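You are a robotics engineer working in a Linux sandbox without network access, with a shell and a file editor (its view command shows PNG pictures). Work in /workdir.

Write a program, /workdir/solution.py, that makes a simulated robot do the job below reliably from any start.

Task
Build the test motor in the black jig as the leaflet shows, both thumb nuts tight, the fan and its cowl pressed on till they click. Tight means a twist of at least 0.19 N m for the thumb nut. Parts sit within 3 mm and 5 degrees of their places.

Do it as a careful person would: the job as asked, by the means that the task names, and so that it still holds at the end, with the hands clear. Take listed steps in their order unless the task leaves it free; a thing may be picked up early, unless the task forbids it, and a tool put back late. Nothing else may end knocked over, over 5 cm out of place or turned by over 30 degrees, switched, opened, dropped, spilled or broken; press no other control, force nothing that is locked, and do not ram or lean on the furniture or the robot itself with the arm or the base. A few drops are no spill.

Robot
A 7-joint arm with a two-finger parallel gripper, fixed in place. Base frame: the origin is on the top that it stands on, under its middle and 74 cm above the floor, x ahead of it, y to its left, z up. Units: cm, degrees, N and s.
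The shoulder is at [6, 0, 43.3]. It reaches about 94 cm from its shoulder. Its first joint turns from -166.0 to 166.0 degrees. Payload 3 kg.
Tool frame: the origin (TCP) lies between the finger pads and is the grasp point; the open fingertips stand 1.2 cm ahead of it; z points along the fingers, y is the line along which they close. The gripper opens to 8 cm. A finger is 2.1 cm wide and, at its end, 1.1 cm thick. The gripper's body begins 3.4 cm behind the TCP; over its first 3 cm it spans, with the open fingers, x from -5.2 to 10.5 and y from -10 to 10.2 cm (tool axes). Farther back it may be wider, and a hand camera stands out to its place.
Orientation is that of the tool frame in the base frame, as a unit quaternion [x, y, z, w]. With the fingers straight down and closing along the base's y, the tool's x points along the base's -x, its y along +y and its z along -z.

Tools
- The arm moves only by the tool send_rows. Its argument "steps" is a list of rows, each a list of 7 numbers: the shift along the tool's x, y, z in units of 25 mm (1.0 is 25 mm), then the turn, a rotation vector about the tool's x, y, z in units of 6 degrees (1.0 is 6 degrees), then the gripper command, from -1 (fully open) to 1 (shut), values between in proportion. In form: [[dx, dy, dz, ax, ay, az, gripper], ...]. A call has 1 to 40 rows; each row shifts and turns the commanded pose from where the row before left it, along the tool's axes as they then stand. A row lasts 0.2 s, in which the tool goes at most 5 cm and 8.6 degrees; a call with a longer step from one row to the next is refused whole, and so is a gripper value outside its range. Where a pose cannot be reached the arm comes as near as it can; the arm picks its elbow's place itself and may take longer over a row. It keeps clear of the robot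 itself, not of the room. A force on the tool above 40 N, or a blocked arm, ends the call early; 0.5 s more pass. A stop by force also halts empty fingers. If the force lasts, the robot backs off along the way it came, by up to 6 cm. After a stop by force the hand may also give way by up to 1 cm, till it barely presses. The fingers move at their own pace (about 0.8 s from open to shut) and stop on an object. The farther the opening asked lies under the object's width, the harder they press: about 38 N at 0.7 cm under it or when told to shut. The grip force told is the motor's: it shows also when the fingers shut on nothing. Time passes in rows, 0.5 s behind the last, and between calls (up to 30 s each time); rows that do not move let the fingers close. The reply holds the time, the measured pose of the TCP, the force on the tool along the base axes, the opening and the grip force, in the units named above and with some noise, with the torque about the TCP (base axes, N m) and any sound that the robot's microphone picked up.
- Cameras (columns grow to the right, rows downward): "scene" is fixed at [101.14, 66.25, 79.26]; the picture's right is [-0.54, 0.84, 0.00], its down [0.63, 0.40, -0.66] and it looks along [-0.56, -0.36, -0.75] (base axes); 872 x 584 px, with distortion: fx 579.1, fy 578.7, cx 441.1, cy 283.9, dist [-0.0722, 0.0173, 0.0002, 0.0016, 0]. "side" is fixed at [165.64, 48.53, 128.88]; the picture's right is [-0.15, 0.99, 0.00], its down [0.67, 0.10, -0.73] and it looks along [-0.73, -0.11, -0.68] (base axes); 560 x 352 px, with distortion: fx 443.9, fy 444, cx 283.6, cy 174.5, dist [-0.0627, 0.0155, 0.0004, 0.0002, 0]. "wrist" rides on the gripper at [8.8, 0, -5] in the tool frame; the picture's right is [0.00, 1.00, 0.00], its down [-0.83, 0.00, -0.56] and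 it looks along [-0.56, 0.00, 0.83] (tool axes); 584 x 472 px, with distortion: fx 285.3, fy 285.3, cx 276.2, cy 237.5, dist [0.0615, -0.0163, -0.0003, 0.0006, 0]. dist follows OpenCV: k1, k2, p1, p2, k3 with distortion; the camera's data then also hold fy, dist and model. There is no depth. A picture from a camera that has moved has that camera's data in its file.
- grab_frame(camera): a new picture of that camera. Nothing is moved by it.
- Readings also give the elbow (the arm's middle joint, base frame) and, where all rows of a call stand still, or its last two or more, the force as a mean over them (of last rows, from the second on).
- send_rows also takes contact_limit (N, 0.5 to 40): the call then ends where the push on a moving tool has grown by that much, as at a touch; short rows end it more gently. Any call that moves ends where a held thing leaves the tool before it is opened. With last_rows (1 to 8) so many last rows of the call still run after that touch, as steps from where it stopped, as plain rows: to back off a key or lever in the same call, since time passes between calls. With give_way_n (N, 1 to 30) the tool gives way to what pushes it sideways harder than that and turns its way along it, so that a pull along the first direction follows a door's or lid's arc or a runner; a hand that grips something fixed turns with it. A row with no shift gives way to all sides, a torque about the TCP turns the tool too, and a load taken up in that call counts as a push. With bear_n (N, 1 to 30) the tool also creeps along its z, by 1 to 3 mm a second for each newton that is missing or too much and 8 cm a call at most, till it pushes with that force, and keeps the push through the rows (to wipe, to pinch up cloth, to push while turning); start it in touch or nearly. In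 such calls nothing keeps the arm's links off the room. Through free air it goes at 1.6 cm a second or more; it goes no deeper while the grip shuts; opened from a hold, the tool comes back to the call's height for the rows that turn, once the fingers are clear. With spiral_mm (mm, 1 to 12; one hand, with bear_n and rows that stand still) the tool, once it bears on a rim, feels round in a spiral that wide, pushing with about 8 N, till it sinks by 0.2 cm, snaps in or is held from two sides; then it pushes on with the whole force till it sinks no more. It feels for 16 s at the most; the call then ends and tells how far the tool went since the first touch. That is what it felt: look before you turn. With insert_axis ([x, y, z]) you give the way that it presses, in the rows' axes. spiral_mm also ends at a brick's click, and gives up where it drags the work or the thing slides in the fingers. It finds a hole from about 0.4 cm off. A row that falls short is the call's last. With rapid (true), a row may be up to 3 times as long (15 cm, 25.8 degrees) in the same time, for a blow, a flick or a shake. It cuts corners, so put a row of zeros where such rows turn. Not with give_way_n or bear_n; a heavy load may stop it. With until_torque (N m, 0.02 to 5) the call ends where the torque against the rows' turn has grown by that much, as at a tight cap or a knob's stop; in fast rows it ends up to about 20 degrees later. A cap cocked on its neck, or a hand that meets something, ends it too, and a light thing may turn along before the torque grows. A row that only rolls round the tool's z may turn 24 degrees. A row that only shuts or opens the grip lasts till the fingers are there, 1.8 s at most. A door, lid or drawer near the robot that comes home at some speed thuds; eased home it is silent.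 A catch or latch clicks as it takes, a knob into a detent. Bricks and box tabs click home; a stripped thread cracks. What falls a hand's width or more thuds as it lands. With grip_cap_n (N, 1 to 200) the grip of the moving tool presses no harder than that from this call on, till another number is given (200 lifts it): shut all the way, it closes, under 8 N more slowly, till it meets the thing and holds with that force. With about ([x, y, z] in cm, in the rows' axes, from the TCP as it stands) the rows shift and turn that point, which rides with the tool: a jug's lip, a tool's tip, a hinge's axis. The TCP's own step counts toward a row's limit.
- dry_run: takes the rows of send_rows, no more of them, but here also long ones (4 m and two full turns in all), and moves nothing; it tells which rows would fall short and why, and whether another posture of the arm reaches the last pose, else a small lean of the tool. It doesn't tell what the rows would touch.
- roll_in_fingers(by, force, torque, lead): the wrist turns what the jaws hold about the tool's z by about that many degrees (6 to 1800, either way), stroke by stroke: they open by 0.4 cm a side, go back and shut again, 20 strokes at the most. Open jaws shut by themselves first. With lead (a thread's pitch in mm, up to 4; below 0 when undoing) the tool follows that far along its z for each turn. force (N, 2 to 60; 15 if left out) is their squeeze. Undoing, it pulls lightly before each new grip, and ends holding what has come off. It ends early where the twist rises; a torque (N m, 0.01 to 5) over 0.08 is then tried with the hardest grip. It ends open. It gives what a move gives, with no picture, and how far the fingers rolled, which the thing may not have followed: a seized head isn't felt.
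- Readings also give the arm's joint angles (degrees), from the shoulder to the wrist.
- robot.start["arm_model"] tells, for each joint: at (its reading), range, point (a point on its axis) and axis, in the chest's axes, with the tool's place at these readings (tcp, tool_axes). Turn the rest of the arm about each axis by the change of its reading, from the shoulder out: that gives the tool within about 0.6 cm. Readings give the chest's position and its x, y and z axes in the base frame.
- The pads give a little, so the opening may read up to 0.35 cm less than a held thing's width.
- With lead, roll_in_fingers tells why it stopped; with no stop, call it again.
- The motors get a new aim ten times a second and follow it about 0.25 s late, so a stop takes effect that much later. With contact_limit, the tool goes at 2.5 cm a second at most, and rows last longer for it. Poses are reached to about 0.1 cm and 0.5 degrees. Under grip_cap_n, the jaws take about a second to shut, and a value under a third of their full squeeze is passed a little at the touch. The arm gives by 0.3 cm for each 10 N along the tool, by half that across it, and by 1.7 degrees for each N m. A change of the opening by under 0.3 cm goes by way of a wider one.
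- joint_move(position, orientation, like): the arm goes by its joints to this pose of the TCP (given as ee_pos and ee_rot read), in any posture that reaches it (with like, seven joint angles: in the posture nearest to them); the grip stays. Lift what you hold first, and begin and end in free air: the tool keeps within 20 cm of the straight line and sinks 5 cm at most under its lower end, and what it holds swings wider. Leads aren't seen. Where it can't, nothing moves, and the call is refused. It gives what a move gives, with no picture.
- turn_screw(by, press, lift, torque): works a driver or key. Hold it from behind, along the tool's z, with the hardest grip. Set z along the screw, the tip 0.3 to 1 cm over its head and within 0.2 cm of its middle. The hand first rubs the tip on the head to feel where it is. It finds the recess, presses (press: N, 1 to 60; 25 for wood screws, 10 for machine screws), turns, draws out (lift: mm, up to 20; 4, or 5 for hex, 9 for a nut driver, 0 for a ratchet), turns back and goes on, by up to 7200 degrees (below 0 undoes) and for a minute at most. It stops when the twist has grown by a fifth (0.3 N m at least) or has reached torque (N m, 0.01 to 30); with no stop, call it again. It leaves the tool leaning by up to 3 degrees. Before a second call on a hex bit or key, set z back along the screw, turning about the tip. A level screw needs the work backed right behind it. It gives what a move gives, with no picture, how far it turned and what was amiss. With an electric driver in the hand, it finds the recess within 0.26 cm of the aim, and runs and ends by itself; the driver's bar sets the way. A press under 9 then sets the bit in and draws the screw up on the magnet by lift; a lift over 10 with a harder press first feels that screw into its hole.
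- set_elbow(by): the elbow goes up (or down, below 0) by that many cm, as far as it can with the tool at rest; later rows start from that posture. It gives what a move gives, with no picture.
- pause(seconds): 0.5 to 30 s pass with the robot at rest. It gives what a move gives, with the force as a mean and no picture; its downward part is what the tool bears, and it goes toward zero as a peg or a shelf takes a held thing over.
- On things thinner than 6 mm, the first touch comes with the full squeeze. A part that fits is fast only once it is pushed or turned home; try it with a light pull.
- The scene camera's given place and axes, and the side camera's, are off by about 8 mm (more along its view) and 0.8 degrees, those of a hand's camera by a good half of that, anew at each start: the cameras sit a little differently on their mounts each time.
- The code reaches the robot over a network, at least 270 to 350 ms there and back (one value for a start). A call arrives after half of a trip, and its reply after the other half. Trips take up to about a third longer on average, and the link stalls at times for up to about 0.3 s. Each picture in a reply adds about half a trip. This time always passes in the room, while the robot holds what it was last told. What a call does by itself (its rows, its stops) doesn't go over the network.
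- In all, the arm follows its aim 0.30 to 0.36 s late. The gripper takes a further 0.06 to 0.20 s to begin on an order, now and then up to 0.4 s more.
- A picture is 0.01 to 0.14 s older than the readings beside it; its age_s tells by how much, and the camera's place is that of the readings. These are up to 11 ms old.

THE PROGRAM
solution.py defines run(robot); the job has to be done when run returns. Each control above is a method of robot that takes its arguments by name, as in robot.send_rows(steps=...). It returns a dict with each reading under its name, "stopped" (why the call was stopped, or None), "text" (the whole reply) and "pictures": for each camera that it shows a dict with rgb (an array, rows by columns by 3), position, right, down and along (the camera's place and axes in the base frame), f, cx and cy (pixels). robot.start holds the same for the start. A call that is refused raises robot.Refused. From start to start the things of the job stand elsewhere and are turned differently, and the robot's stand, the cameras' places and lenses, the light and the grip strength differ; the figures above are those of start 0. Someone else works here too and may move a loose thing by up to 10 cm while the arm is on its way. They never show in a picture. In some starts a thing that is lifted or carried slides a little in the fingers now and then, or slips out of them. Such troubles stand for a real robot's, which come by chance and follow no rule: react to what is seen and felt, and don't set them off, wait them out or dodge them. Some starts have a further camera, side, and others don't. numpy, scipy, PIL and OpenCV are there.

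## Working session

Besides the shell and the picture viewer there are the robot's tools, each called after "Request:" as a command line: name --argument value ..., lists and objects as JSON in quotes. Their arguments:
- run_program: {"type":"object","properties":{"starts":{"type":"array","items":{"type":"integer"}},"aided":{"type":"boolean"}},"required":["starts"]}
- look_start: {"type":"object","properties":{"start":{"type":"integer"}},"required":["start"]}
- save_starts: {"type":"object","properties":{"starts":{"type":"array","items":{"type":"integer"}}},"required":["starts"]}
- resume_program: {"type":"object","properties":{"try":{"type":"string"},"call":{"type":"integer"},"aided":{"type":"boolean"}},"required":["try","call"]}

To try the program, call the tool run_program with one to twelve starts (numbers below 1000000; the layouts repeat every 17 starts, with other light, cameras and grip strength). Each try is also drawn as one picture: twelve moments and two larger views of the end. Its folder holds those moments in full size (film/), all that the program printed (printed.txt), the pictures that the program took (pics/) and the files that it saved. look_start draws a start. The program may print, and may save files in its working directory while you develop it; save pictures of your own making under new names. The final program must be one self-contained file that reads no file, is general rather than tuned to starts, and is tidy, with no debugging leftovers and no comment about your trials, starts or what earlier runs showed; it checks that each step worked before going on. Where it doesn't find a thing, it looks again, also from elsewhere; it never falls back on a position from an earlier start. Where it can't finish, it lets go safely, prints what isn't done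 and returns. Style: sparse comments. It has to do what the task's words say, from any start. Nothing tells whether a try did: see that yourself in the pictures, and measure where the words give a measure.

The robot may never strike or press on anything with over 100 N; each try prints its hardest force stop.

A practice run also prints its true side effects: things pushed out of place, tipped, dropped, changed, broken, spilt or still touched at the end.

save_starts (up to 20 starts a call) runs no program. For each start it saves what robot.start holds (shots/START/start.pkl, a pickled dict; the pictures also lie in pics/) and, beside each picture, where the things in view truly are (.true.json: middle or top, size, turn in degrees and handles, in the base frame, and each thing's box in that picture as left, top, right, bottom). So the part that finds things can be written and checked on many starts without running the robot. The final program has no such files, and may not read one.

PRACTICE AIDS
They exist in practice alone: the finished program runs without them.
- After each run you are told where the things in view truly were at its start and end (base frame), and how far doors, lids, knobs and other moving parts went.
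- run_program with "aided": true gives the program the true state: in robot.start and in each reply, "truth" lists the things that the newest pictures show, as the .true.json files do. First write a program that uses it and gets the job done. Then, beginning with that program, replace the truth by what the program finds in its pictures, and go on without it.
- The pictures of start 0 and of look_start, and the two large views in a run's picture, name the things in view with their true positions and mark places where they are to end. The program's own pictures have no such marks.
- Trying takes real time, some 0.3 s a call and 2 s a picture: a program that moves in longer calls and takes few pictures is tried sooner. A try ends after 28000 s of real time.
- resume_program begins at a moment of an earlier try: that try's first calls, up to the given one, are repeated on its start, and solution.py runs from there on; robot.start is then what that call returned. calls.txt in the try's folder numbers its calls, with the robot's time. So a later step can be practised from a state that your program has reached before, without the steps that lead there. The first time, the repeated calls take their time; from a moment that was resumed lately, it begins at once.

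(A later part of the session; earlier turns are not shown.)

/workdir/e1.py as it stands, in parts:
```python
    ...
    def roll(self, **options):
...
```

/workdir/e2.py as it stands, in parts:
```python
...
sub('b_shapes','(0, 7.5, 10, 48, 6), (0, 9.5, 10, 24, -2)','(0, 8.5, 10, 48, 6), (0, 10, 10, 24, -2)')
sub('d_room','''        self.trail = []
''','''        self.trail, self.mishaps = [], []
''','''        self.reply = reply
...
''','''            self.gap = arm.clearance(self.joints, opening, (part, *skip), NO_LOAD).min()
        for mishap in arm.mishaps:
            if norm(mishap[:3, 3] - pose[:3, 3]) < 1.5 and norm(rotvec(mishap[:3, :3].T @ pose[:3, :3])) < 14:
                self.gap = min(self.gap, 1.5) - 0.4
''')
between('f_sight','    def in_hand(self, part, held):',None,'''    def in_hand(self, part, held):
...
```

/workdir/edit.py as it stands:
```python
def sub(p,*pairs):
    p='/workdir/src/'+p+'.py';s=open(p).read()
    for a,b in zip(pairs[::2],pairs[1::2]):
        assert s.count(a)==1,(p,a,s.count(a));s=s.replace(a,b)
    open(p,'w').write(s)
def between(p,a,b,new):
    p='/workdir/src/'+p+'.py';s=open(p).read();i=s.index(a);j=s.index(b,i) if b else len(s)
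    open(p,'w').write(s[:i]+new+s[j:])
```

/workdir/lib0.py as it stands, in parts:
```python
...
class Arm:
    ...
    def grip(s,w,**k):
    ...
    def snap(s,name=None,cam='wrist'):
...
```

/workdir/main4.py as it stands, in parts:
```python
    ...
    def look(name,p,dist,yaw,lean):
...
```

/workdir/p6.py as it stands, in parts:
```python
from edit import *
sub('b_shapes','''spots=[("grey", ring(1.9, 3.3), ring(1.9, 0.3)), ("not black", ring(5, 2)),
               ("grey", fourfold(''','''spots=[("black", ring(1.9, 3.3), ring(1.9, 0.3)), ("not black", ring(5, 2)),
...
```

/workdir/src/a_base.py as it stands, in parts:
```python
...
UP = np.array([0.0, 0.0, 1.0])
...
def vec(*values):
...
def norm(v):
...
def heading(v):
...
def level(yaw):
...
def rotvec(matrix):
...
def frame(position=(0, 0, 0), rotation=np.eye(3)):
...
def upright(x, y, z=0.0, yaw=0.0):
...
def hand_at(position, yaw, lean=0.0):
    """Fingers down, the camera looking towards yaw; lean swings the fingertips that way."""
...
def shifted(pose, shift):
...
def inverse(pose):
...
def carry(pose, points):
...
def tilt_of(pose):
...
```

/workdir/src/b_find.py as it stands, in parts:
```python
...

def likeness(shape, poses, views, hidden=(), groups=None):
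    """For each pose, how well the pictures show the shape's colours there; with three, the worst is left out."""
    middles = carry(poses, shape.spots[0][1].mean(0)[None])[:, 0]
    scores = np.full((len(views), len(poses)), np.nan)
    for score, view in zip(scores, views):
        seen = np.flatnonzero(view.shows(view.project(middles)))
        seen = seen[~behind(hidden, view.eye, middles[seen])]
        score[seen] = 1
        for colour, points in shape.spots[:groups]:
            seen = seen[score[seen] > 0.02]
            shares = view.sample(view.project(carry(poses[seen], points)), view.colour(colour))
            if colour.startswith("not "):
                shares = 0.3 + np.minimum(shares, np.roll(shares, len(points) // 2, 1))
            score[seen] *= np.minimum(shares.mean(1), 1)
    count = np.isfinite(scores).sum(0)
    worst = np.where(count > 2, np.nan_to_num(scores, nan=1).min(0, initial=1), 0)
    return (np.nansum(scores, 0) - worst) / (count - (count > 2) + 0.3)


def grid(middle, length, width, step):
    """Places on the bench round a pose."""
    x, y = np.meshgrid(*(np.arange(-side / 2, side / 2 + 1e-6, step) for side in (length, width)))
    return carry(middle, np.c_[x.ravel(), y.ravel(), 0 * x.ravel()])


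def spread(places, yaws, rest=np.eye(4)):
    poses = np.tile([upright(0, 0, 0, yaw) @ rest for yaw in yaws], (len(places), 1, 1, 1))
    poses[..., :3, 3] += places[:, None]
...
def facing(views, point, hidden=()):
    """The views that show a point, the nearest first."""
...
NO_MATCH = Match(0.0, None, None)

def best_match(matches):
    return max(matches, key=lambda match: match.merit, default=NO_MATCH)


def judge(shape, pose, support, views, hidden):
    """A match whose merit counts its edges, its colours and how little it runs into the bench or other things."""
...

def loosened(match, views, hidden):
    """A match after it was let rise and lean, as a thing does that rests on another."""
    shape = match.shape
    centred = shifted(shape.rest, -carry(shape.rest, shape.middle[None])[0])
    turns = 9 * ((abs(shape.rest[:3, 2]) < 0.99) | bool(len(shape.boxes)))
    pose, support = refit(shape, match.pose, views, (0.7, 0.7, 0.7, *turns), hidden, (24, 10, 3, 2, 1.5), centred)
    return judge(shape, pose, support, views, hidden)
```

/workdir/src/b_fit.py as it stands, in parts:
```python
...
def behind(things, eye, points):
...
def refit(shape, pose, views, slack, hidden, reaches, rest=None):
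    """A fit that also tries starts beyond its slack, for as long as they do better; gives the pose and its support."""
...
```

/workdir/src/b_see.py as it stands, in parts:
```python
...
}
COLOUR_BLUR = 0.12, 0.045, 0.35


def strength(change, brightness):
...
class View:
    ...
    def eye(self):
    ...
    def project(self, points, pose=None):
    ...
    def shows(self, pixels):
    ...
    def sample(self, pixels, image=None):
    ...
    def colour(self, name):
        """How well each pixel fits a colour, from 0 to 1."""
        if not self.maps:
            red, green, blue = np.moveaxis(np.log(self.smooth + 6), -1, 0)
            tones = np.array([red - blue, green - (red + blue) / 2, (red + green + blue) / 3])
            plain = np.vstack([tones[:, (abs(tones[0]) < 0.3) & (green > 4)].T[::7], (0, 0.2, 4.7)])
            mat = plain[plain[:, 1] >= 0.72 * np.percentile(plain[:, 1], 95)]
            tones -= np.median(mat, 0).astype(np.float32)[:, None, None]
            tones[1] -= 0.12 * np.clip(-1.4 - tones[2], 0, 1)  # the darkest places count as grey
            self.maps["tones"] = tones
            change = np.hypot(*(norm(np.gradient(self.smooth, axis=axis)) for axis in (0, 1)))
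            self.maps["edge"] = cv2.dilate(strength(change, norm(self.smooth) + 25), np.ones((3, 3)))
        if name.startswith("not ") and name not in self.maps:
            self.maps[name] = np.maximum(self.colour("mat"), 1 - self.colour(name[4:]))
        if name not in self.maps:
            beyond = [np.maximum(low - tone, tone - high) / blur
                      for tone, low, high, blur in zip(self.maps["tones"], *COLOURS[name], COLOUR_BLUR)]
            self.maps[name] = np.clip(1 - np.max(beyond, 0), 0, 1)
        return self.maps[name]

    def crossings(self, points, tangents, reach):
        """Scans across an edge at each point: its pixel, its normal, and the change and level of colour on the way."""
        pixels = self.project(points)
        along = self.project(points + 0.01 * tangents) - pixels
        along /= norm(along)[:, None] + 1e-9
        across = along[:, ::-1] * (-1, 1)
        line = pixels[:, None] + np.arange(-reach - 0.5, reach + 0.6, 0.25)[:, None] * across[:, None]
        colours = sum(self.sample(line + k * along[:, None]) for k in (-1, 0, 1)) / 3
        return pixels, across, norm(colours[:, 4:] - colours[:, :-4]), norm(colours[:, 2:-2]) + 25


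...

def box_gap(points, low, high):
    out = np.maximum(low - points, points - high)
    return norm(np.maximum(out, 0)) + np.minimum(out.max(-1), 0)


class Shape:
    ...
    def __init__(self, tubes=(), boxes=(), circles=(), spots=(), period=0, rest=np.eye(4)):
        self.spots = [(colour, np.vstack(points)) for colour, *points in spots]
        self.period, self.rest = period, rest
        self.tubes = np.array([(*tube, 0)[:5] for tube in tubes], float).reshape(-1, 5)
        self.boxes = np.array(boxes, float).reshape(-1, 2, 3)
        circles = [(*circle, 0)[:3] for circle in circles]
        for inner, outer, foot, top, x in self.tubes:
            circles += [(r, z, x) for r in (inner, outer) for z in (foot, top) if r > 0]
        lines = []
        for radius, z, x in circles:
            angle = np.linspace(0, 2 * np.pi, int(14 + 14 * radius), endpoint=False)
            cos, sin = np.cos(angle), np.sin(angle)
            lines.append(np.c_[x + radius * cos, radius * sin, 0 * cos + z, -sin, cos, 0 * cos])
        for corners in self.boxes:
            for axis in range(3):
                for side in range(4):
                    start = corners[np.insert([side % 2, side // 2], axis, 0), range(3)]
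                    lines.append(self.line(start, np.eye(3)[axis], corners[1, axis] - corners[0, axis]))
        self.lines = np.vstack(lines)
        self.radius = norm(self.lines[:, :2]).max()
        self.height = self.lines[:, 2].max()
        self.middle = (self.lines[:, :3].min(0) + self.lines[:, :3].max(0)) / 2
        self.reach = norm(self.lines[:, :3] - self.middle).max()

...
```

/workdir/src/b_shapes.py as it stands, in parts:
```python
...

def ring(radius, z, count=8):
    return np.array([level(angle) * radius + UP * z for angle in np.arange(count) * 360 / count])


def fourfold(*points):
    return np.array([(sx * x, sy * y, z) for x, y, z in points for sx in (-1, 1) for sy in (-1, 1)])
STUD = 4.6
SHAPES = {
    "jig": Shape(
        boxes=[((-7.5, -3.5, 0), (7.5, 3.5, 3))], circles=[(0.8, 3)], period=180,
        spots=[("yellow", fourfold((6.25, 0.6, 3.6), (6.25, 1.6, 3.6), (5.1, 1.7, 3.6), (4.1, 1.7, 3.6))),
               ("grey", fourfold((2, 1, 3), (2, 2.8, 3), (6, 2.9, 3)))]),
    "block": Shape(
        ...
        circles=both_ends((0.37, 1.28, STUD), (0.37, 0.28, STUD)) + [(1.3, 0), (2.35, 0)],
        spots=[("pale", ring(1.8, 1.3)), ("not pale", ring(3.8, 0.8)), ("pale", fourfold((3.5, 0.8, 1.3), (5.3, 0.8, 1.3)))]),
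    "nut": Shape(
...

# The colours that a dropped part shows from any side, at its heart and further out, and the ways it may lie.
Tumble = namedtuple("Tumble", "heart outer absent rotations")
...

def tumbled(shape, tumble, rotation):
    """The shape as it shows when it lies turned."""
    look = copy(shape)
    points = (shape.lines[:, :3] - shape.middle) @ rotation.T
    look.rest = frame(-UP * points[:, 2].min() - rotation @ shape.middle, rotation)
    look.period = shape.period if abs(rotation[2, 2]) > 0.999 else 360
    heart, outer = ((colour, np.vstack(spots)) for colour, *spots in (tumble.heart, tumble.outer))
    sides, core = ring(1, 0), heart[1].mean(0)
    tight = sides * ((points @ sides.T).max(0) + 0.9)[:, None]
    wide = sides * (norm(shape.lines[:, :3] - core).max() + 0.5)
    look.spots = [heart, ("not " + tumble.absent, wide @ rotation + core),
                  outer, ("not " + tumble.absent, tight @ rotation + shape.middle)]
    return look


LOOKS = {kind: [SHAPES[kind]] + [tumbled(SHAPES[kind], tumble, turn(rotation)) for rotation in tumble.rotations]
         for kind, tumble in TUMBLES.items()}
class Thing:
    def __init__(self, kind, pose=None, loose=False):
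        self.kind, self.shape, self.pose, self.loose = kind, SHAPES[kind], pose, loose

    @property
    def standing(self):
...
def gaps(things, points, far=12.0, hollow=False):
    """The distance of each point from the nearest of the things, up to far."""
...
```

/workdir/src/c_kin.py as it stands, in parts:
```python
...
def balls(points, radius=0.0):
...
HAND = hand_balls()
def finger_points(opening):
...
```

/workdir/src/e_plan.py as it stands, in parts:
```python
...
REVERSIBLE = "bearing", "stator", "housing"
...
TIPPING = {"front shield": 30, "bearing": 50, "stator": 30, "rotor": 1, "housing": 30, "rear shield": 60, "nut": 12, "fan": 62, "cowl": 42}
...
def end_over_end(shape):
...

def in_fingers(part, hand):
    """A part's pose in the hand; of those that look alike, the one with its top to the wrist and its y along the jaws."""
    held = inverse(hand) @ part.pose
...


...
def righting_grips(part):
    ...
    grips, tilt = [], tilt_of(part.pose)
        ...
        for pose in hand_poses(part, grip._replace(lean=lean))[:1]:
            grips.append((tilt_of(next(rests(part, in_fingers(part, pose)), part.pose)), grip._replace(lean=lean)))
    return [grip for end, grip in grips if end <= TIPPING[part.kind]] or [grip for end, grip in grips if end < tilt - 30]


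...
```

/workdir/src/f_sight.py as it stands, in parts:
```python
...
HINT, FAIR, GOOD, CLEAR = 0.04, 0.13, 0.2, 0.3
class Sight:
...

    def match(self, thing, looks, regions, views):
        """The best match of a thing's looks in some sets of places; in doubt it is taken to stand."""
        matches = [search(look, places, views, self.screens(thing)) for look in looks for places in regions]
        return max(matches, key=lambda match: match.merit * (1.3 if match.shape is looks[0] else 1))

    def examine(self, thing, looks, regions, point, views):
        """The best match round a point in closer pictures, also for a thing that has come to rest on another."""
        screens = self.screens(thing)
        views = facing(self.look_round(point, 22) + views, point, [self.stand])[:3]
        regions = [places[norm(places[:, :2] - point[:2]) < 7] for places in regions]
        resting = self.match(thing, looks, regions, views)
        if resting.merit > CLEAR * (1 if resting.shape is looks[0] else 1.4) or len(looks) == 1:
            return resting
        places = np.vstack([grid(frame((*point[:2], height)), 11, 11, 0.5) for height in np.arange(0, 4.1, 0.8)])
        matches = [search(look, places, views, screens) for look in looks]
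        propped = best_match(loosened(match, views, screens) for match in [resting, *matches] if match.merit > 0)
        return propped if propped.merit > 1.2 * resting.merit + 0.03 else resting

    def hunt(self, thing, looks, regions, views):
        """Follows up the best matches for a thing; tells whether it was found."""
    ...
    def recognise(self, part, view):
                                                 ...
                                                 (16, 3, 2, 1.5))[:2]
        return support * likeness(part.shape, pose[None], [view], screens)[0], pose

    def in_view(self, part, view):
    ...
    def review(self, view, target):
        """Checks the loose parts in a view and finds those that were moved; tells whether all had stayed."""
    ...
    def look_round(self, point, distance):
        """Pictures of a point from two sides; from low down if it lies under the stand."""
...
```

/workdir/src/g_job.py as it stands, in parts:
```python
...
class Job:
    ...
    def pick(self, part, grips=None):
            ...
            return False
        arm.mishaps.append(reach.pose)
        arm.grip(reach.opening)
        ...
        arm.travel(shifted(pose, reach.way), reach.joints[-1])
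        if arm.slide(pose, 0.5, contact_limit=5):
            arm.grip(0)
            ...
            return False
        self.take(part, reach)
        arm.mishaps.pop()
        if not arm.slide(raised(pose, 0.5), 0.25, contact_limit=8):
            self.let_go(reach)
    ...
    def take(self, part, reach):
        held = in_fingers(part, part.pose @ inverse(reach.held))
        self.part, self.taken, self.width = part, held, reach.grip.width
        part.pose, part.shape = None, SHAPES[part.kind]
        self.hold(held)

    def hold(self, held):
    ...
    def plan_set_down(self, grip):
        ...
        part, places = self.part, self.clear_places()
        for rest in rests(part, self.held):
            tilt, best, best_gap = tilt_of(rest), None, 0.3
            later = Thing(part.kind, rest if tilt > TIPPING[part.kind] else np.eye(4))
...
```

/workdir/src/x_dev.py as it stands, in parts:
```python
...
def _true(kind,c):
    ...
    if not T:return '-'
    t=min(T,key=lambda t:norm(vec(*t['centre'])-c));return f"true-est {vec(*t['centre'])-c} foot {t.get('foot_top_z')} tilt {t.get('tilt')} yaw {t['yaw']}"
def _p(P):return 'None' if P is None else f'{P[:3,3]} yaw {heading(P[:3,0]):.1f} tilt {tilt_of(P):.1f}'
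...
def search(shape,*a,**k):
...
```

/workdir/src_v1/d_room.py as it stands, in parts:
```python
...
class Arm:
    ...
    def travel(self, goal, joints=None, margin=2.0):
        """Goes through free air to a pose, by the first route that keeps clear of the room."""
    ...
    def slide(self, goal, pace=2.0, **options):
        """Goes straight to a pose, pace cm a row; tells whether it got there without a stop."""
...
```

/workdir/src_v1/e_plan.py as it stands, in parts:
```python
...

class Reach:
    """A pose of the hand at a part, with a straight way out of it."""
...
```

View /workdir/v/a.png

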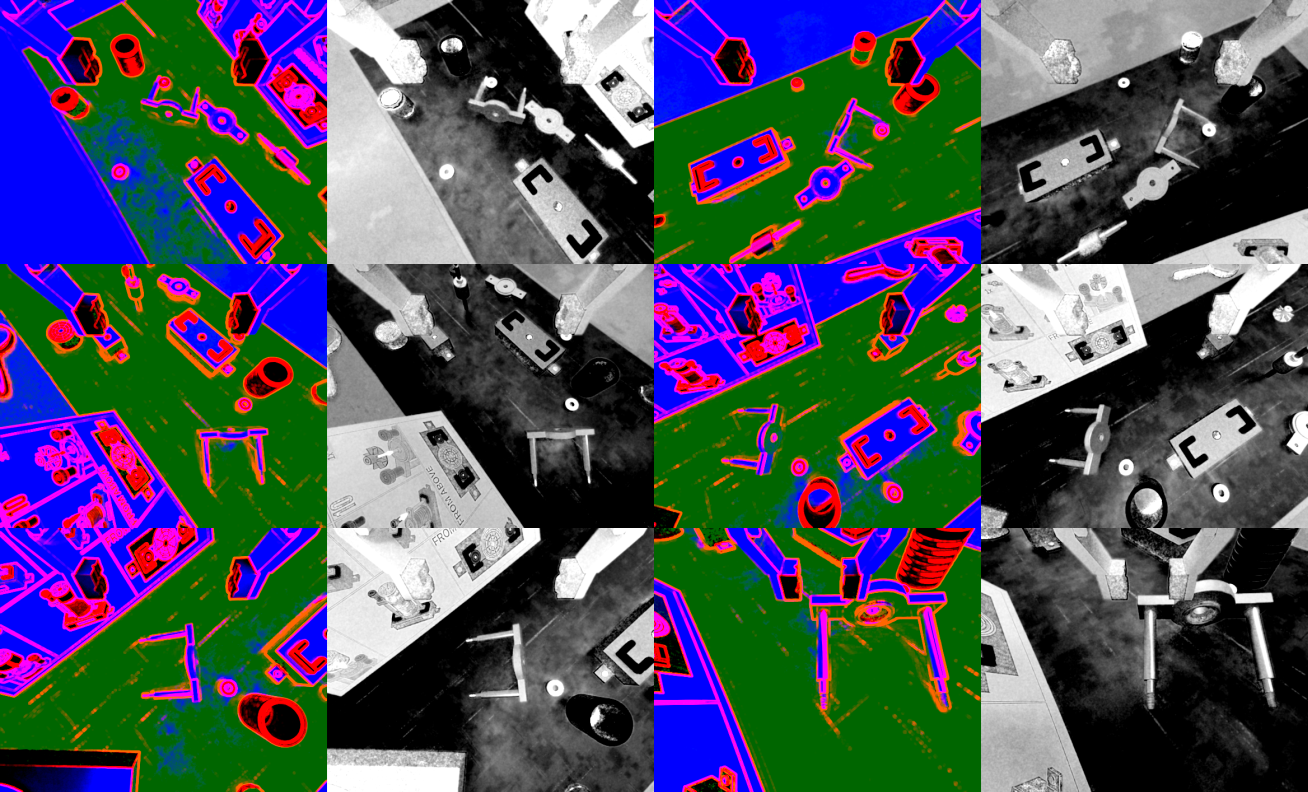

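```bash
cd /workdir && f(){ sed 's/true-est/e/; s/ foot \[[^]]*\]//; s/  */ /g; s/stops so far.*//' | grep -v "^ *search\|^ *#[0-9]* [0-9]*s [a-z_]* \[[^]]*\] F [^w]*w [0-9.]* $" | cut -c1-170; }; sed -n '/DROPPED nut/,/RESULT nut/p' runs/027_start10/log.txt | f | tail -22; echo; sed -n '/DROPPED nut/,/RESULT nut/p' runs/027_start6/log.txt | f | sed -n 14,30p; sed -n '/DROPPED bearing/,/RESULT bear/p' runs/027_start6/log.txt | f | sed -n 14,36p
```

```text
 [find_again] #709 nut
 examine nut v230 merit 0.66 [ 19.6 -35.05 0.78] yaw -87.5 tilt 78.0
 find_again [ 19.6 -35.05 0.78] yaw -87.5 tilt 78.0 e [0.04 0. 0.01] tilt 78 yaw -9.0
[bring_out] #719 nut 3576s real
 [pick] #719 nut [ 19.6 -35.05 0.78] yaw -87.5 tilt 78.0 any True
 recognise v231 rear shield merit 0.19 moved [0.72 0.15] e [-0.81 0.12 0.7 ] tilt 22 yaw -67.0
 recognise v231 nut merit 0.61 moved [ 0.07 -0. ] e [-0.02 0.01 0.01] tilt 78 yaw -9.0
 recognise v232 nut merit 0.42 moved [-0.05 0. ] e [-0.02 0. 0.01] tilt 78 yaw -9.0
 #726 2528s send_rows 5 [ 19.68 -36.46 1.54] F [-0.2 0.2 -0.4] w 4.5 
 take (-0.8, 1.5, 3.0) (0, 0, 0) gap 2.00
 #728 2531s send_rows 8 [ 19.58 -36.41 1.9 ] F [-0.7 0.6 -1.3] w 2.99 
 pick True w 2.99 lean 0
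 [set_down] #729 3589s real
 in_hand v233 sup 0.40 change(tool) [-0.27 0. -1.29] [-0. -0.2 0. ] w 2.99 est yaw 4 tilt 78 e [-0.29 -0.02 -1.29] tilt 89 yaw 4.0
 !! set_down Failed there is no clear place for the nut
 !! bring_out Failed there is no clear place for the nut
PRINT again there is no clear place for the nut
[set_down] #730 3591s real
 in_hand v234 sup 0.44 change(tool) [0.49 0.02 0.01] [-0. -1.5 -0. ] w 2.99 est yaw 4 tilt 78 e [ 0.2 -0.01 -1.28] tilt 89 yaw 4.0
 !! set_down Failed there is no clear place for the nut
PRINT again there is no clear place for the nut
RESULT nut FAILED there is no clear place for the nut

 in_hand v152 sup 0.49 change(tool) [-0.03 0. 0.05] [-0. -1.2 -0. ] w 2.54 est yaw -90 tilt 75 -
 #578 1390s send_rows 3 [74.13 -9.34 1.83] F [-0.6 -0.5 0.3] w 2.54 stopped in row 16: 
 [find_again] #580 nut
 examine nut v156 merit 0.58 [74.97 -7.16 0.78] yaw -111.7 tilt 78.0
 find_again [74.97 -7.16 0.78] yaw -111.7 tilt 78.0 -
[bring_out] #589 nut 1339s real
 [pick] #589 nut [74.97 -7.16 0.78] yaw -111.7 tilt 78.0 any True
 recognise v157 nut merit 0.43 moved [0.03 0.02] -
 recognise v158 nut merit 0.47 moved [0.02 0.05] -
 #596 1421s send_rows 5 [73.97 -9.7 3.18] F [ 0.8 -0.2 0.3] w 4.02 stopped in row 8: 
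 [find_again] #598 nut
 examine nut v162 merit 0.50 [75.01 -7.18 0.78] yaw -112.1 tilt 78.0
 find_again [75.01 -7.18 0.78] yaw -112.1 tilt 78.0 -
 pick False w 4.02 lean 15
[bring_out] #607 nut 1360s real
 [pick] #607 nut [75.01 -7.18 0.78] yaw -112.1 tilt 78.0 any True
 recognise v163 bearing merit 0.51 moved [ 0.08 -0.33] -
 !! refused joint_move it found no way there; nothing moved [ -44. 36. 3. 163. -49. 1. -128.] [ -44. 36. 3. 163. -49. 1. -128.] [25.027773486557408, -6.77249903186019, 3.
 #293 663s send_rows 3 [25.05 -6.75 1.77] F [-0.2 0. -0.1] w 2.48 stopped in row 16: 
 [find_again] #295 bearing
 examine bearing v79 merit 0.32 [24.91 -6.29 1.73] yaw 134.9 tilt 94.7
 find_again [24.91 -6.29 1.73] yaw 134.9 tilt 94.7 e [ 0.08 -0.06 -0.38] tilt 90 yaw -137.0
[bring_out] #304 bearing 573s real
 [pick] #304 bearing [24.91 -6.29 1.73] yaw 134.9 tilt 94.7 any True
 recognise v80 front shield merit 0.43 moved [-0.24 -0.34] e [0.13 0.19 0. ] tilt 0 yaw -122.0
 recognise v80 bearing merit 0.29 moved [-0.04 -0.07] e [ 0.13 -0. -0.38] tilt 90 yaw -137.0
 recognise v81 bearing merit 0.05 moved [-0.13 -0.04] e [ 0.26 0.04 -0.39] tilt 90 yaw -137.0
 [find_again] #309 bearing
 examine bearing v85 merit 0.27 [25.66 -7.28 0.65] yaw 138.5 tilt 87.4
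 find_again [25.66 -7.28 0.65] yaw 138.5 tilt 87.4 e [0.17 0.05 0.63] tilt 90 yaw -137.0
 pick False w 4.03 lean 40
[bring_out] #318 bearing 601s real
 [pick] #318 bearing [25.66 -7.28 0.65] yaw 138.5 tilt 87.4 any True
 recognise v86 bearing merit 0.31 moved [0.05 0.12] e [ 0.12 -0.06 0.62] tilt 90 yaw -137.0
 recognise v87 bearing merit 0.20 moved [-0.83 0.69] e [ 0.93 -0.77 0.57] tilt 90 yaw -137.0
 [find_again] #328 bearing
 examine bearing v91 merit 0.24 [24.89 -7.67 1.27] yaw -12.3 tilt 90.0
 find_again [24.89 -7.67 1.27] yaw -12.3 tilt 90.0 e [0.11 0. 0.03] tilt 90 yaw -103.0
 pick False w 4.12 lean 15
[bring_out] #339 bearing 640s real
```

```bash
cd /workdir && cat cases.py t37.py | head -50
```

```text
from dev import *
import re,sys
def collect():
    C=[]
    for d in sorted(glob.glob('runs/0*_start*')):
        if int(d[5:8])<20 or not os.path.exists(d+'/log.txt') or d.endswith('021_start2'):continue
        kind=None;last=None
        for l in open(d+'/log.txt'):
            m=re.search(r'\[find_again\] #\d+ (.*)',l)
            if m:kind=m[1].strip();last=None;first=True
            m=re.search(r'search v(\d+)',l)
            if m and kind:
                n=int(m[1])
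                if n!=last and(last is None or n==last+2):C.append((d[5:],kind,n,last is not None))
                last=n
    out=[];seen=set()
    for run,kind,n,near in C:
        ds=[pickle.load(open(f'runs/{run}/v{k:03d}.pkl','rb')) for k in(n-1,n)]
        known=[t[1][:3,3] for t in ds[1]['things'] if t[0]==kind and t[1] is not None]
        T=[t for t in ds[1]['truth'] if t['name']==LONG[kind] and all(norm(vec(*t['centre'])[:2]-k[:2])>2.5 for k in known)]
        if len(T)!=1 or not any(t['name']==LONG[kind] and norm(vec(*t['centre'])-T[0]['centre'])<.5 for t in ds[0]['truth']):continue
        key=(run,kind,near,*np.round(vec(*T[0]['centre'])/2))
        if key not in seen:seen.add(key);out.append((run,kind,n,near,vec(*T[0]['centre']),T[0].get('tilt') or 0))
    return out
if __name__=='__main__':
    C=collect();pickle.dump(C,open('cases.pkl','wb'));print(len(C))
    import collections
    print(collections.Counter((c[1],c[5]) for c in C))
else:CASES=pickle.load(open('cases.pkl','rb'))
from cases import *
def case(run,kind,n):
    job,v=jobfrom(run,n);S=job.sight;views=[loadr(run,n-1),v]
    S.unseen.pose=None
    blk=[t for t in job.arm.things if t.kind=='block'][0]
    if blk.pose is not None:blk.pose=S.bench@upright(13.05,15.55)
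    part=[p for p in job.parts if p.kind==kind and p.pose is None];part=(part or [p for p in job.parts if p.kind==kind])[0];part.pose=None
    return job,S,part,views
if __name__=='__main__':
  for run,kind,n,near,c,tilt in sorted(CASES,key=lambda c:(c[1],c[5]))[int(sys.argv[1])::2]:
    if tilt<5 and (n+len(kind))%3 and kind not in('cowl','rotor'):continue
    job,S,part,views=case(run,kind,n);t0=time.time()
    if not all(v.shows(v.project(c)) for v in views):continue
    places=grid(frame(c*(1,1,0)),24,24,.4);screens=S.screens(part)
    free=places[(gaps(screens,places+UP*.7,3.)>.6)&(gaps([S.leaflet],places)>-1)]
    out=[]
    for look in LOOKS[kind]:
        m,P=search(look,free,views,screens)
        if P is None:out.append('-');continue
        e=norm(carry(P,look.middle[None])[0]-c);out.append(f'{tilt_of(P):.0f}:{m:.2f}'+('!%.0f'%e if e>1 else ''))
    print(f'{kind} {tilt} {run[:3]}_{run[9:]} {n}{"n"*near}',*out,flush=True)
```

```bash
cd /workdir && cat > p7.py <<'EOF'
from edit import *
sub('b_see','''            self.maps["edge"] = cv2.dilate(strength(change, norm(self.smooth) + 25), np.ones((3, 3)))
''','''            self.maps["edge"] = cv2.dilate(strength(change, norm(self.smooth) + 25), np.ones((3, 3)))
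            self.maps["metal"] = np.maximum(self.maps["edge"], 0.8 * self.colour("pale"))
            self.maps["smooth"] = 1 - 0.6 * self.maps["edge"]
''','''COLOUR_BLUR = 0.12, 0.045, 0.35
''','''COLOUR_BLUR = 0.12, 0.045, 0.35
VIVID = "blue", "yellow", "copper", "orange"
''','''    def crossings(self''','''    def heights(self, things):
        """For each pixel, the top of the small things that cover it."""
        tops = np.full(self.free.shape, -1, np.float32)
        blocks = [carry(thing.pose, block) for thing in things if thing.shape.reach < 12 for block in thing.shape.hulls]
        for block in sorted(blocks, key=lambda block: block[:, 2].max()):
            if ((block - self.eye) @ self.pose[:3, 2]).min() > 1:
                cv2.fillConvexPoly(tops, cv2.convexHull(self.project(block).astype(np.int32)), block[:, 2].max())
        return cv2.dilate(tops, np.ones((7, 7)))

    def crossings(self''','''        self.lines = np.vstack(lines)
''','''        self.lines = np.vstack(lines)
        self.hulls = [np.array(list(product(*corners.T))) for corners in self.boxes]
        self.hulls += [np.vstack([ring(outer, foot), ring(outer, top)]) + (x, 0, 0) for _, outer, foot, top, x in self.tubes]
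''','''def box_gap(''','''def ring(radius, z, count=8):
    return np.array([level(angle) * radius + UP * z for angle in np.arange(count) * 360 / count])


def box_gap(''')
sub('b_shapes','''def ring(radius, z, count=8):
    return np.array([level(angle) * radius + UP * z for angle in np.arange(count) * 360 / count])


''','',
'''("pale", fourfold((3.5, 0.8, 1.3), (5.3, 0.8, 1.3)))]),''','''("pale", fourfold((3.5, 0.8, 1.3), (5.3, 0.8, 1.3))),
               ("smooth", ring(1.4, 1.3))]),''')
between('b_shapes','# The colours that a dropped','def tumbled','''# The ways a dropped part may lie, the colour that is absent round it, and those it shows from any side, from its heart outwards.
Tumble = namedtuple("Tumble", "rotations absent spots")
TUMBLES = {
    "front shield": Tumble([(107, 0, 0), (0, 95, 0)], "metal", [
        ("metal", ring(0.6, 0.5)), ("metal", fourfold((1.5, 2, 0.5), (3.5, 0.9, 0.5), (5.2, 0.9, 0.5))),
        ("metal", fourfold(*((STUD, 0.3, z) for z in (2.5, 4, 5.5, 7, 8.5))))]),
    "bearing": Tumble([(0, 90, 0)], "orange", [("edge", ring(0.9, 0.6)), ("edge", ring(1.25, 0.1), ring(1.25, 1.1))]),
    "stator": Tumble([(0, 90, 0)], "black", [("black", ring(1.4, 2), ring(1.4, 3)), ("copper", ring(1, 0.3), ring(1, 4.7))]),
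    "rotor": Tumble([(0, 90, 0)], "black", [
        ("grey", ring(1, 5), ring(1, 5.8)), ("edge", *(ring(0.4, z, 4) for z in (0.5, 2, 8.5, 10)))]),
    "housing": Tumble([(0, 90, 0)], "blue", [("blue", ring(2, 3.1)), ("blue", ring(2.4, 0.6), ring(2.4, 5.6))]),
    "rear shield": Tumble([(0, 180, 0)], "pale", [
        ("pale", ring(1.8, 0.8)), ("pale", fourfold((3.5, 0.8, 0.8), (5.3, 0.8, 0.8))), ("edge", ring(1.3, 0))]),
    "nut": Tumble([(0, 78, 0), (0, 180, 0)], "yellow", [("yellow", ring(0.55, 1.5)), ("yellow", ring(0.85, 2.5), ring(0.55, 0.5))]),
    "fan": Tumble([(0, 138, 0), (0, 180, 0)], "grey", [("grey", ring(0.6, 0.8)), ("grey", ring(1.7, 0.1))]),
    "cowl": Tumble([(0, 90, 0), (0, 180, 0)], "black", [("black", ring(2.5, 1.5)), ("black", ring(2.5, 0.4), ring(2.5, 2.6))]),
}


''')
sub('b_shapes','''    heart, outer = ((colour, np.vstack(spots)) for colour, *spots in (tumble.heart, tumble.outer))
''','''    heart, *outer = ((colour, np.vstack(spots)) for colour, *spots in tumble.spots)
''','''                  outer, ("not "''','''                  *outer, ("not "''')
between('b_find','def likeness','def grid','''def likeness(shape, poses, views, hidden=(), groups=None):
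    """For each pose, how well the pictures show the shape's colours there; with three, the worst is left out.

    A dull colour counts for little where a known thing can account for it."""
    middles = carry(poses, shape.spots[0][1].mean(0)[None])[:, 0]
    scores = np.full((len(views), len(poses)), np.nan)
    for score, view in zip(scores, views):
        seen = np.flatnonzero(view.shows(view.project(middles)))
        seen = seen[~behind(hidden, view.eye, middles[seen])]
        score[seen], tops = 1, view.heights(hidden if len(seen) else ())
        for colour, points in shape.spots[:groups]:
            seen = seen[score[seen] > 0.02]
            points = carry(poses[seen], points)
            pixels = view.project(points)
            shares, known = view.sample(pixels, view.colour(colour)), view.sample(pixels, tops) > points[..., 2] - 0.2
            if colour.startswith("not "):
                shares = np.maximum(shares, known)
                shares = 0.3 + np.minimum(shares, np.roll(shares, points.shape[1] // 2, 1))
            elif colour not in VIVID:
                shares = shares * (1 - 0.65 * known)
            score[seen] *= np.minimum(shares.mean(1), 1)
    count = np.isfinite(scores).sum(0)
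    worst = np.where(count > 2, np.nan_to_num(scores, nan=1).min(0, initial=1), 0)
    return (np.nansum(scores, 0) - worst) / (count - (count > 2) + 0.3)


''')
between('b_find','def loosened',None,'''def loosened(match, views, hidden, propped):
    """A match after a wider fit; if propped, it may also rise and lean, but only onto another thing."""
    shape = match.shape
    centred = shifted(shape.rest, -carry(shape.rest, shape.middle[None])[0])
    turns = 9 * ((abs(shape.rest[:3, 2]) < 0.99) | bool(len(shape.boxes)))
    slack = vec(0.7, 0.7, 0.7, *turns) * (1, 1, propped, propped, propped, 1)
    pose, support = refit(shape, match.pose, views, slack, hidden, (24, 10, 3, 2, 1.5), centred)
    if propped and gaps(hidden, carry(pose, shape.lines[:, :3])).min() > 0.5:
        return NO_MATCH
    return judge(shape, pose, support, views, hidden)
''')
sub('b_find','''def best_match(matches):
    return max(matches, key=lambda match: match.merit, default=NO_MATCH)
''','''def best_match(matches):
    """The best of some matches; in doubt a thing is taken to stand."""
    return max(matches, key=lambda match: match.merit and match.merit * (1.3 if tilt_of(match.pose) < 10 else 1), default=NO_MATCH)
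''')
between('f_sight','    def match(','    def hunt(','''    def match(self, thing, looks, regions, views):
        return best_match(search(look, places, views, self.screens(thing)) for look in looks for places in regions)

    def examine(self, thing, looks, regions, point, views):
        """The best match round a point in closer pictures, also for a thing that has come to rest on another."""
        screens = self.screens(thing)
        views = facing(self.look_round(point, 22) + views, point, [self.stand])[:3]
        resting = self.match(thing, looks, [places[norm(places[:, :2] - point[:2]) < 7] for places in regions], views)
        if 0 < resting.merit < 1.5 * CLEAR:
            resting = best_match([resting, loosened(resting, views, screens, False)])
        if resting.merit > CLEAR * (1 if resting.shape is looks[0] else 1.4) or len(looks) == 1:
            return resting
        places = np.vstack([grid(frame((*point[:2], height)), 11, 11, 0.5) for height in np.arange(0, 4.1, 0.8)])
        matches = [search(look, places, views, screens) for look in looks]
        propped = best_match(loosened(match, views, screens, True) for match in [resting, *matches] if match.merit > 0)
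        return propped if propped.merit > 1.2 * resting.merit + 0.03 else resting

''')
sub('f_sight','''        return support * likeness(part.shape, pose[None], [view], screens)[0], pose
''','''        return support * max(likeness(part.shape, pose[None], [view])[0], 0.3 * (not part.standing)), pose
''')
sub('e_plan','''        for mishap in arm.mishaps:
            if norm(mishap[:3, 3] - pose[:3, 3]) < 1.5 and norm(rotvec(mishap[:3, :3].T @ pose[:3, :3])) < 14:
                self.gap = min(self.gap, 1.5) - 0.4
''','''        for failed in part.mishaps:
            if norm((failed @ inverse(self.held))[:3, 3]) < 0.4 and norm(rotvec(failed[:3, :3].T @ self.held[:3, :3])) < 14:
                self.gap = min(self.gap, 1.5) - 0.85
''')
sub('b_shapes','''        self.kind, self.shape, self.pose, self.loose = kind, SHAPES[kind], pose, loose
''','''        self.kind, self.shape, self.pose, self.loose = kind, SHAPES[kind], pose, loose
        self.mishaps = []
''')
sub('d_room','self.trail, self.mishaps = [], []','self.trail = []')
between('g_job','''        arm.mishaps.append(reach.pose)''','''        if arm.slide(pose, 0.5''','''        part.mishaps.append(reach.held)
        arm.grip(reach.opening)
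        arm.travel(reach.above, reach.joints[-1])
        middle = part.middle
        if not sight.review(sight.snap(), part):
            part.mishaps.pop()
            return False
        pose = part.pose @ inverse(reach.held)
        if norm(rotvec(pose[:3, :3].T @ reach.pose[:3, :3])) > 12:
            pose = shifted(reach.pose, part.middle - middle)
        arm.travel(shifted(pose, reach.way), reach.joints[-1])
''')
sub('g_job','''        self.take(part, reach)
        arm.mishaps.pop()
''','''        self.take(part, reach)
''','''        held = in_fingers(part, part.pose @ inverse(reach.held))
        self.part, self.taken, self.width = part, held, reach.grip.width
        part.pose, part.shape = None, SHAPES[part.kind]
        self.hold(held)
''','''        self.part, self.taken, self.width = part, in_fingers(part.kind, reach.held), reach.grip.width
        part.pose, part.shape, part.mishaps = None, SHAPES[part.kind], []
        self.hold(self.taken)
''','''        for rest in rests(part, self.held):
''','''        if next(rests(part.kind, self.held), None) is None:
            self.hold(self.taken)
        for rest in rests(part.kind, self.held):
''')
between('e_plan','def in_fingers','class Reach:','''def in_fingers(kind, held):
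    """Of the poses in the hand that look alike, the one with the part's top to the wrist and its y along the jaws."""
    if kind in REVERSIBLE and held[2, 2] > 0:
        held = held @ end_over_end(SHAPES[kind])
    return held if SHAPES[kind].period else held @ upright(0, 0, 0, heading(held[1, :3]) - 90)


def rests(kind, held):
    """Ways to put a held part down at the origin so that it comes to rest upright or, failing that, lying."""
    body = np.vstack([HAND, balls(finger_points(4))])
    turns = [np.eye(3)] + [hand_at(UP, 0, lean)[:3, :3] @ held[:3, :3] for lean in sorted(range(-80, 81, 2), key=abs)]
    for aim in (tilt_of(look.rest) for look in LOOKS[kind]):
        last = -np.inf
        for rotation in sorted(turns, key=lambda rotation: abs(tilt_of(rotation) - aim) // 2):
            off = abs(tilt_of(rotation) - aim)
            if last + 7 < off <= (30 if aim else TIPPING[kind]):
                rest = frame(-UP * (SHAPES[kind].lines[:, :3] @ rotation[2]).min() * (aim + off > 0), rotation)
                if (carry(rest @ inverse(held), body[:, :3])[:, 2] - body[:, 3]).min() > 0.15:
                    last = off
                    yield rest


''')
sub('e_plan','''            grips.append((tilt_of(next(rests(part, in_fingers(part, pose)), part.pose)), grip._replace(lean=lean)))
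''','''            rest = next(rests(part.kind, in_fingers(part.kind, inverse(pose) @ part.pose)), part.pose)
            grips.append((tilt_of(rest), grip._replace(lean=lean)))
''')
EOF
python3 p7.py && python3 - <<'EOF'
import re
s=open('/workdir/cases.py').read()
s=s.replace("m=re.search(r'search v(\\d+)',l)","m=re.search(r'search v(\\d+)',l)").replace("int(d[5:8])<20","int(d[5:8])<27").replace("pickle.dump(C,open('cases.pkl','wb'))","pickle.dump(C,open('cases27.pkl','wb'))")
open('/workdir/cases27.py','w').write(s)
EOF
python3 cases27.py
```

```text
73
Counter({('rotor', 90): 12, ('bearing', 90): 8, ('nut', 78): 8, ('front shield', 107): 4, ('housing', 90): 4, ('nut', 0): 3, ('cowl', 0): 3, ('stator', 180): 3, ('front shield', 104): 2, ('stator', 0): 2, ('fan', 0): 2, ('cowl', 22): 2, ('rear shield', 0): 2, ('bearing', 0): 2, ('stator', 90): 2, ('housing', 0): 2, ('front shield', 0): 2, ('bearing', 180): 2, ('rear shield', 90): 2, ('fan', 141): 2, ('rear shield', 174): 2, ('rear shield', 22): 1, ('housing', 180): 1})
```

```bash
cd /workdir; ls; cat mk.sh; wc -l src/*
```

```text
__pycache__
armstart.pkl
bench.py
cal.pkl
cases.pkl
cases.py
cases27.pkl
cases27.py
dev.py
drop.py
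e1.py
e2.py
e3.py
e4.py
edit.py
fit0.py
found.pkl
geo.py
jigs.pkl
leaf.pkl
lib0.py
main0.py
main1.py
main2.py
main3.py
main4.py
mk.sh
mont.py
mount15.pkl
o1.txt
o2.txt
p1.py
p2.py
p3.py
p4.py
p5.py
p6.py
p7.py
pics
plans.py
runs
sheet.py
shots
show.py
solution.py
src
src_v1
src_v2
src_v3
start0
stop.py
summ.sh
t1.py
t10.py
t11.py
t12.py
t13.py
t14.py
t15.py
t16.py
t17.py
t18.py
t19.py
t2.py
t20.py
t21.py
t22.py
t23.py
t24.py
t25.py
t26.py
t27.py
t28.py
t29.py
t3.py
t30.py
t31.py
t32.py
t33.py
t34.py
t35.py
t36.py
t37.py
t38.py
t4.py
t40.py
t41.py
t42.py
t43.py
t44.py
t45.py
t5.py
t6.py
t7.py
t8.py
t9.py
v
worlds.pkl
#!/bin/bash
# ./mk.sh -> dev build (logging); ./mk.sh final -> clean build; ./mk.sh extra.py -> dev build + extra
cd /workdir; cat src/a_base.py src/b_see.py src/b_shapes.py src/b_fit.py src/b_find.py src/c_kin.py src/d_room.py src/e_plan.py src/f_sight.py src/g_job.py > solution.py
if [ "$1" != final ]; then cat src/x_dev.py "$@" >> solution.py; fi; python3 -m py_compile solution.py
   80 src/a_base.py
   97 src/b_find.py
   98 src/b_fit.py
  201 src/b_see.py
  136 src/b_shapes.py
  127 src/c_kin.py
  209 src/d_room.py
  244 src/e_plan.py
  260 src/f_sight.py
  408 src/g_job.py
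   90 src/x_dev.py
 1950 total
```

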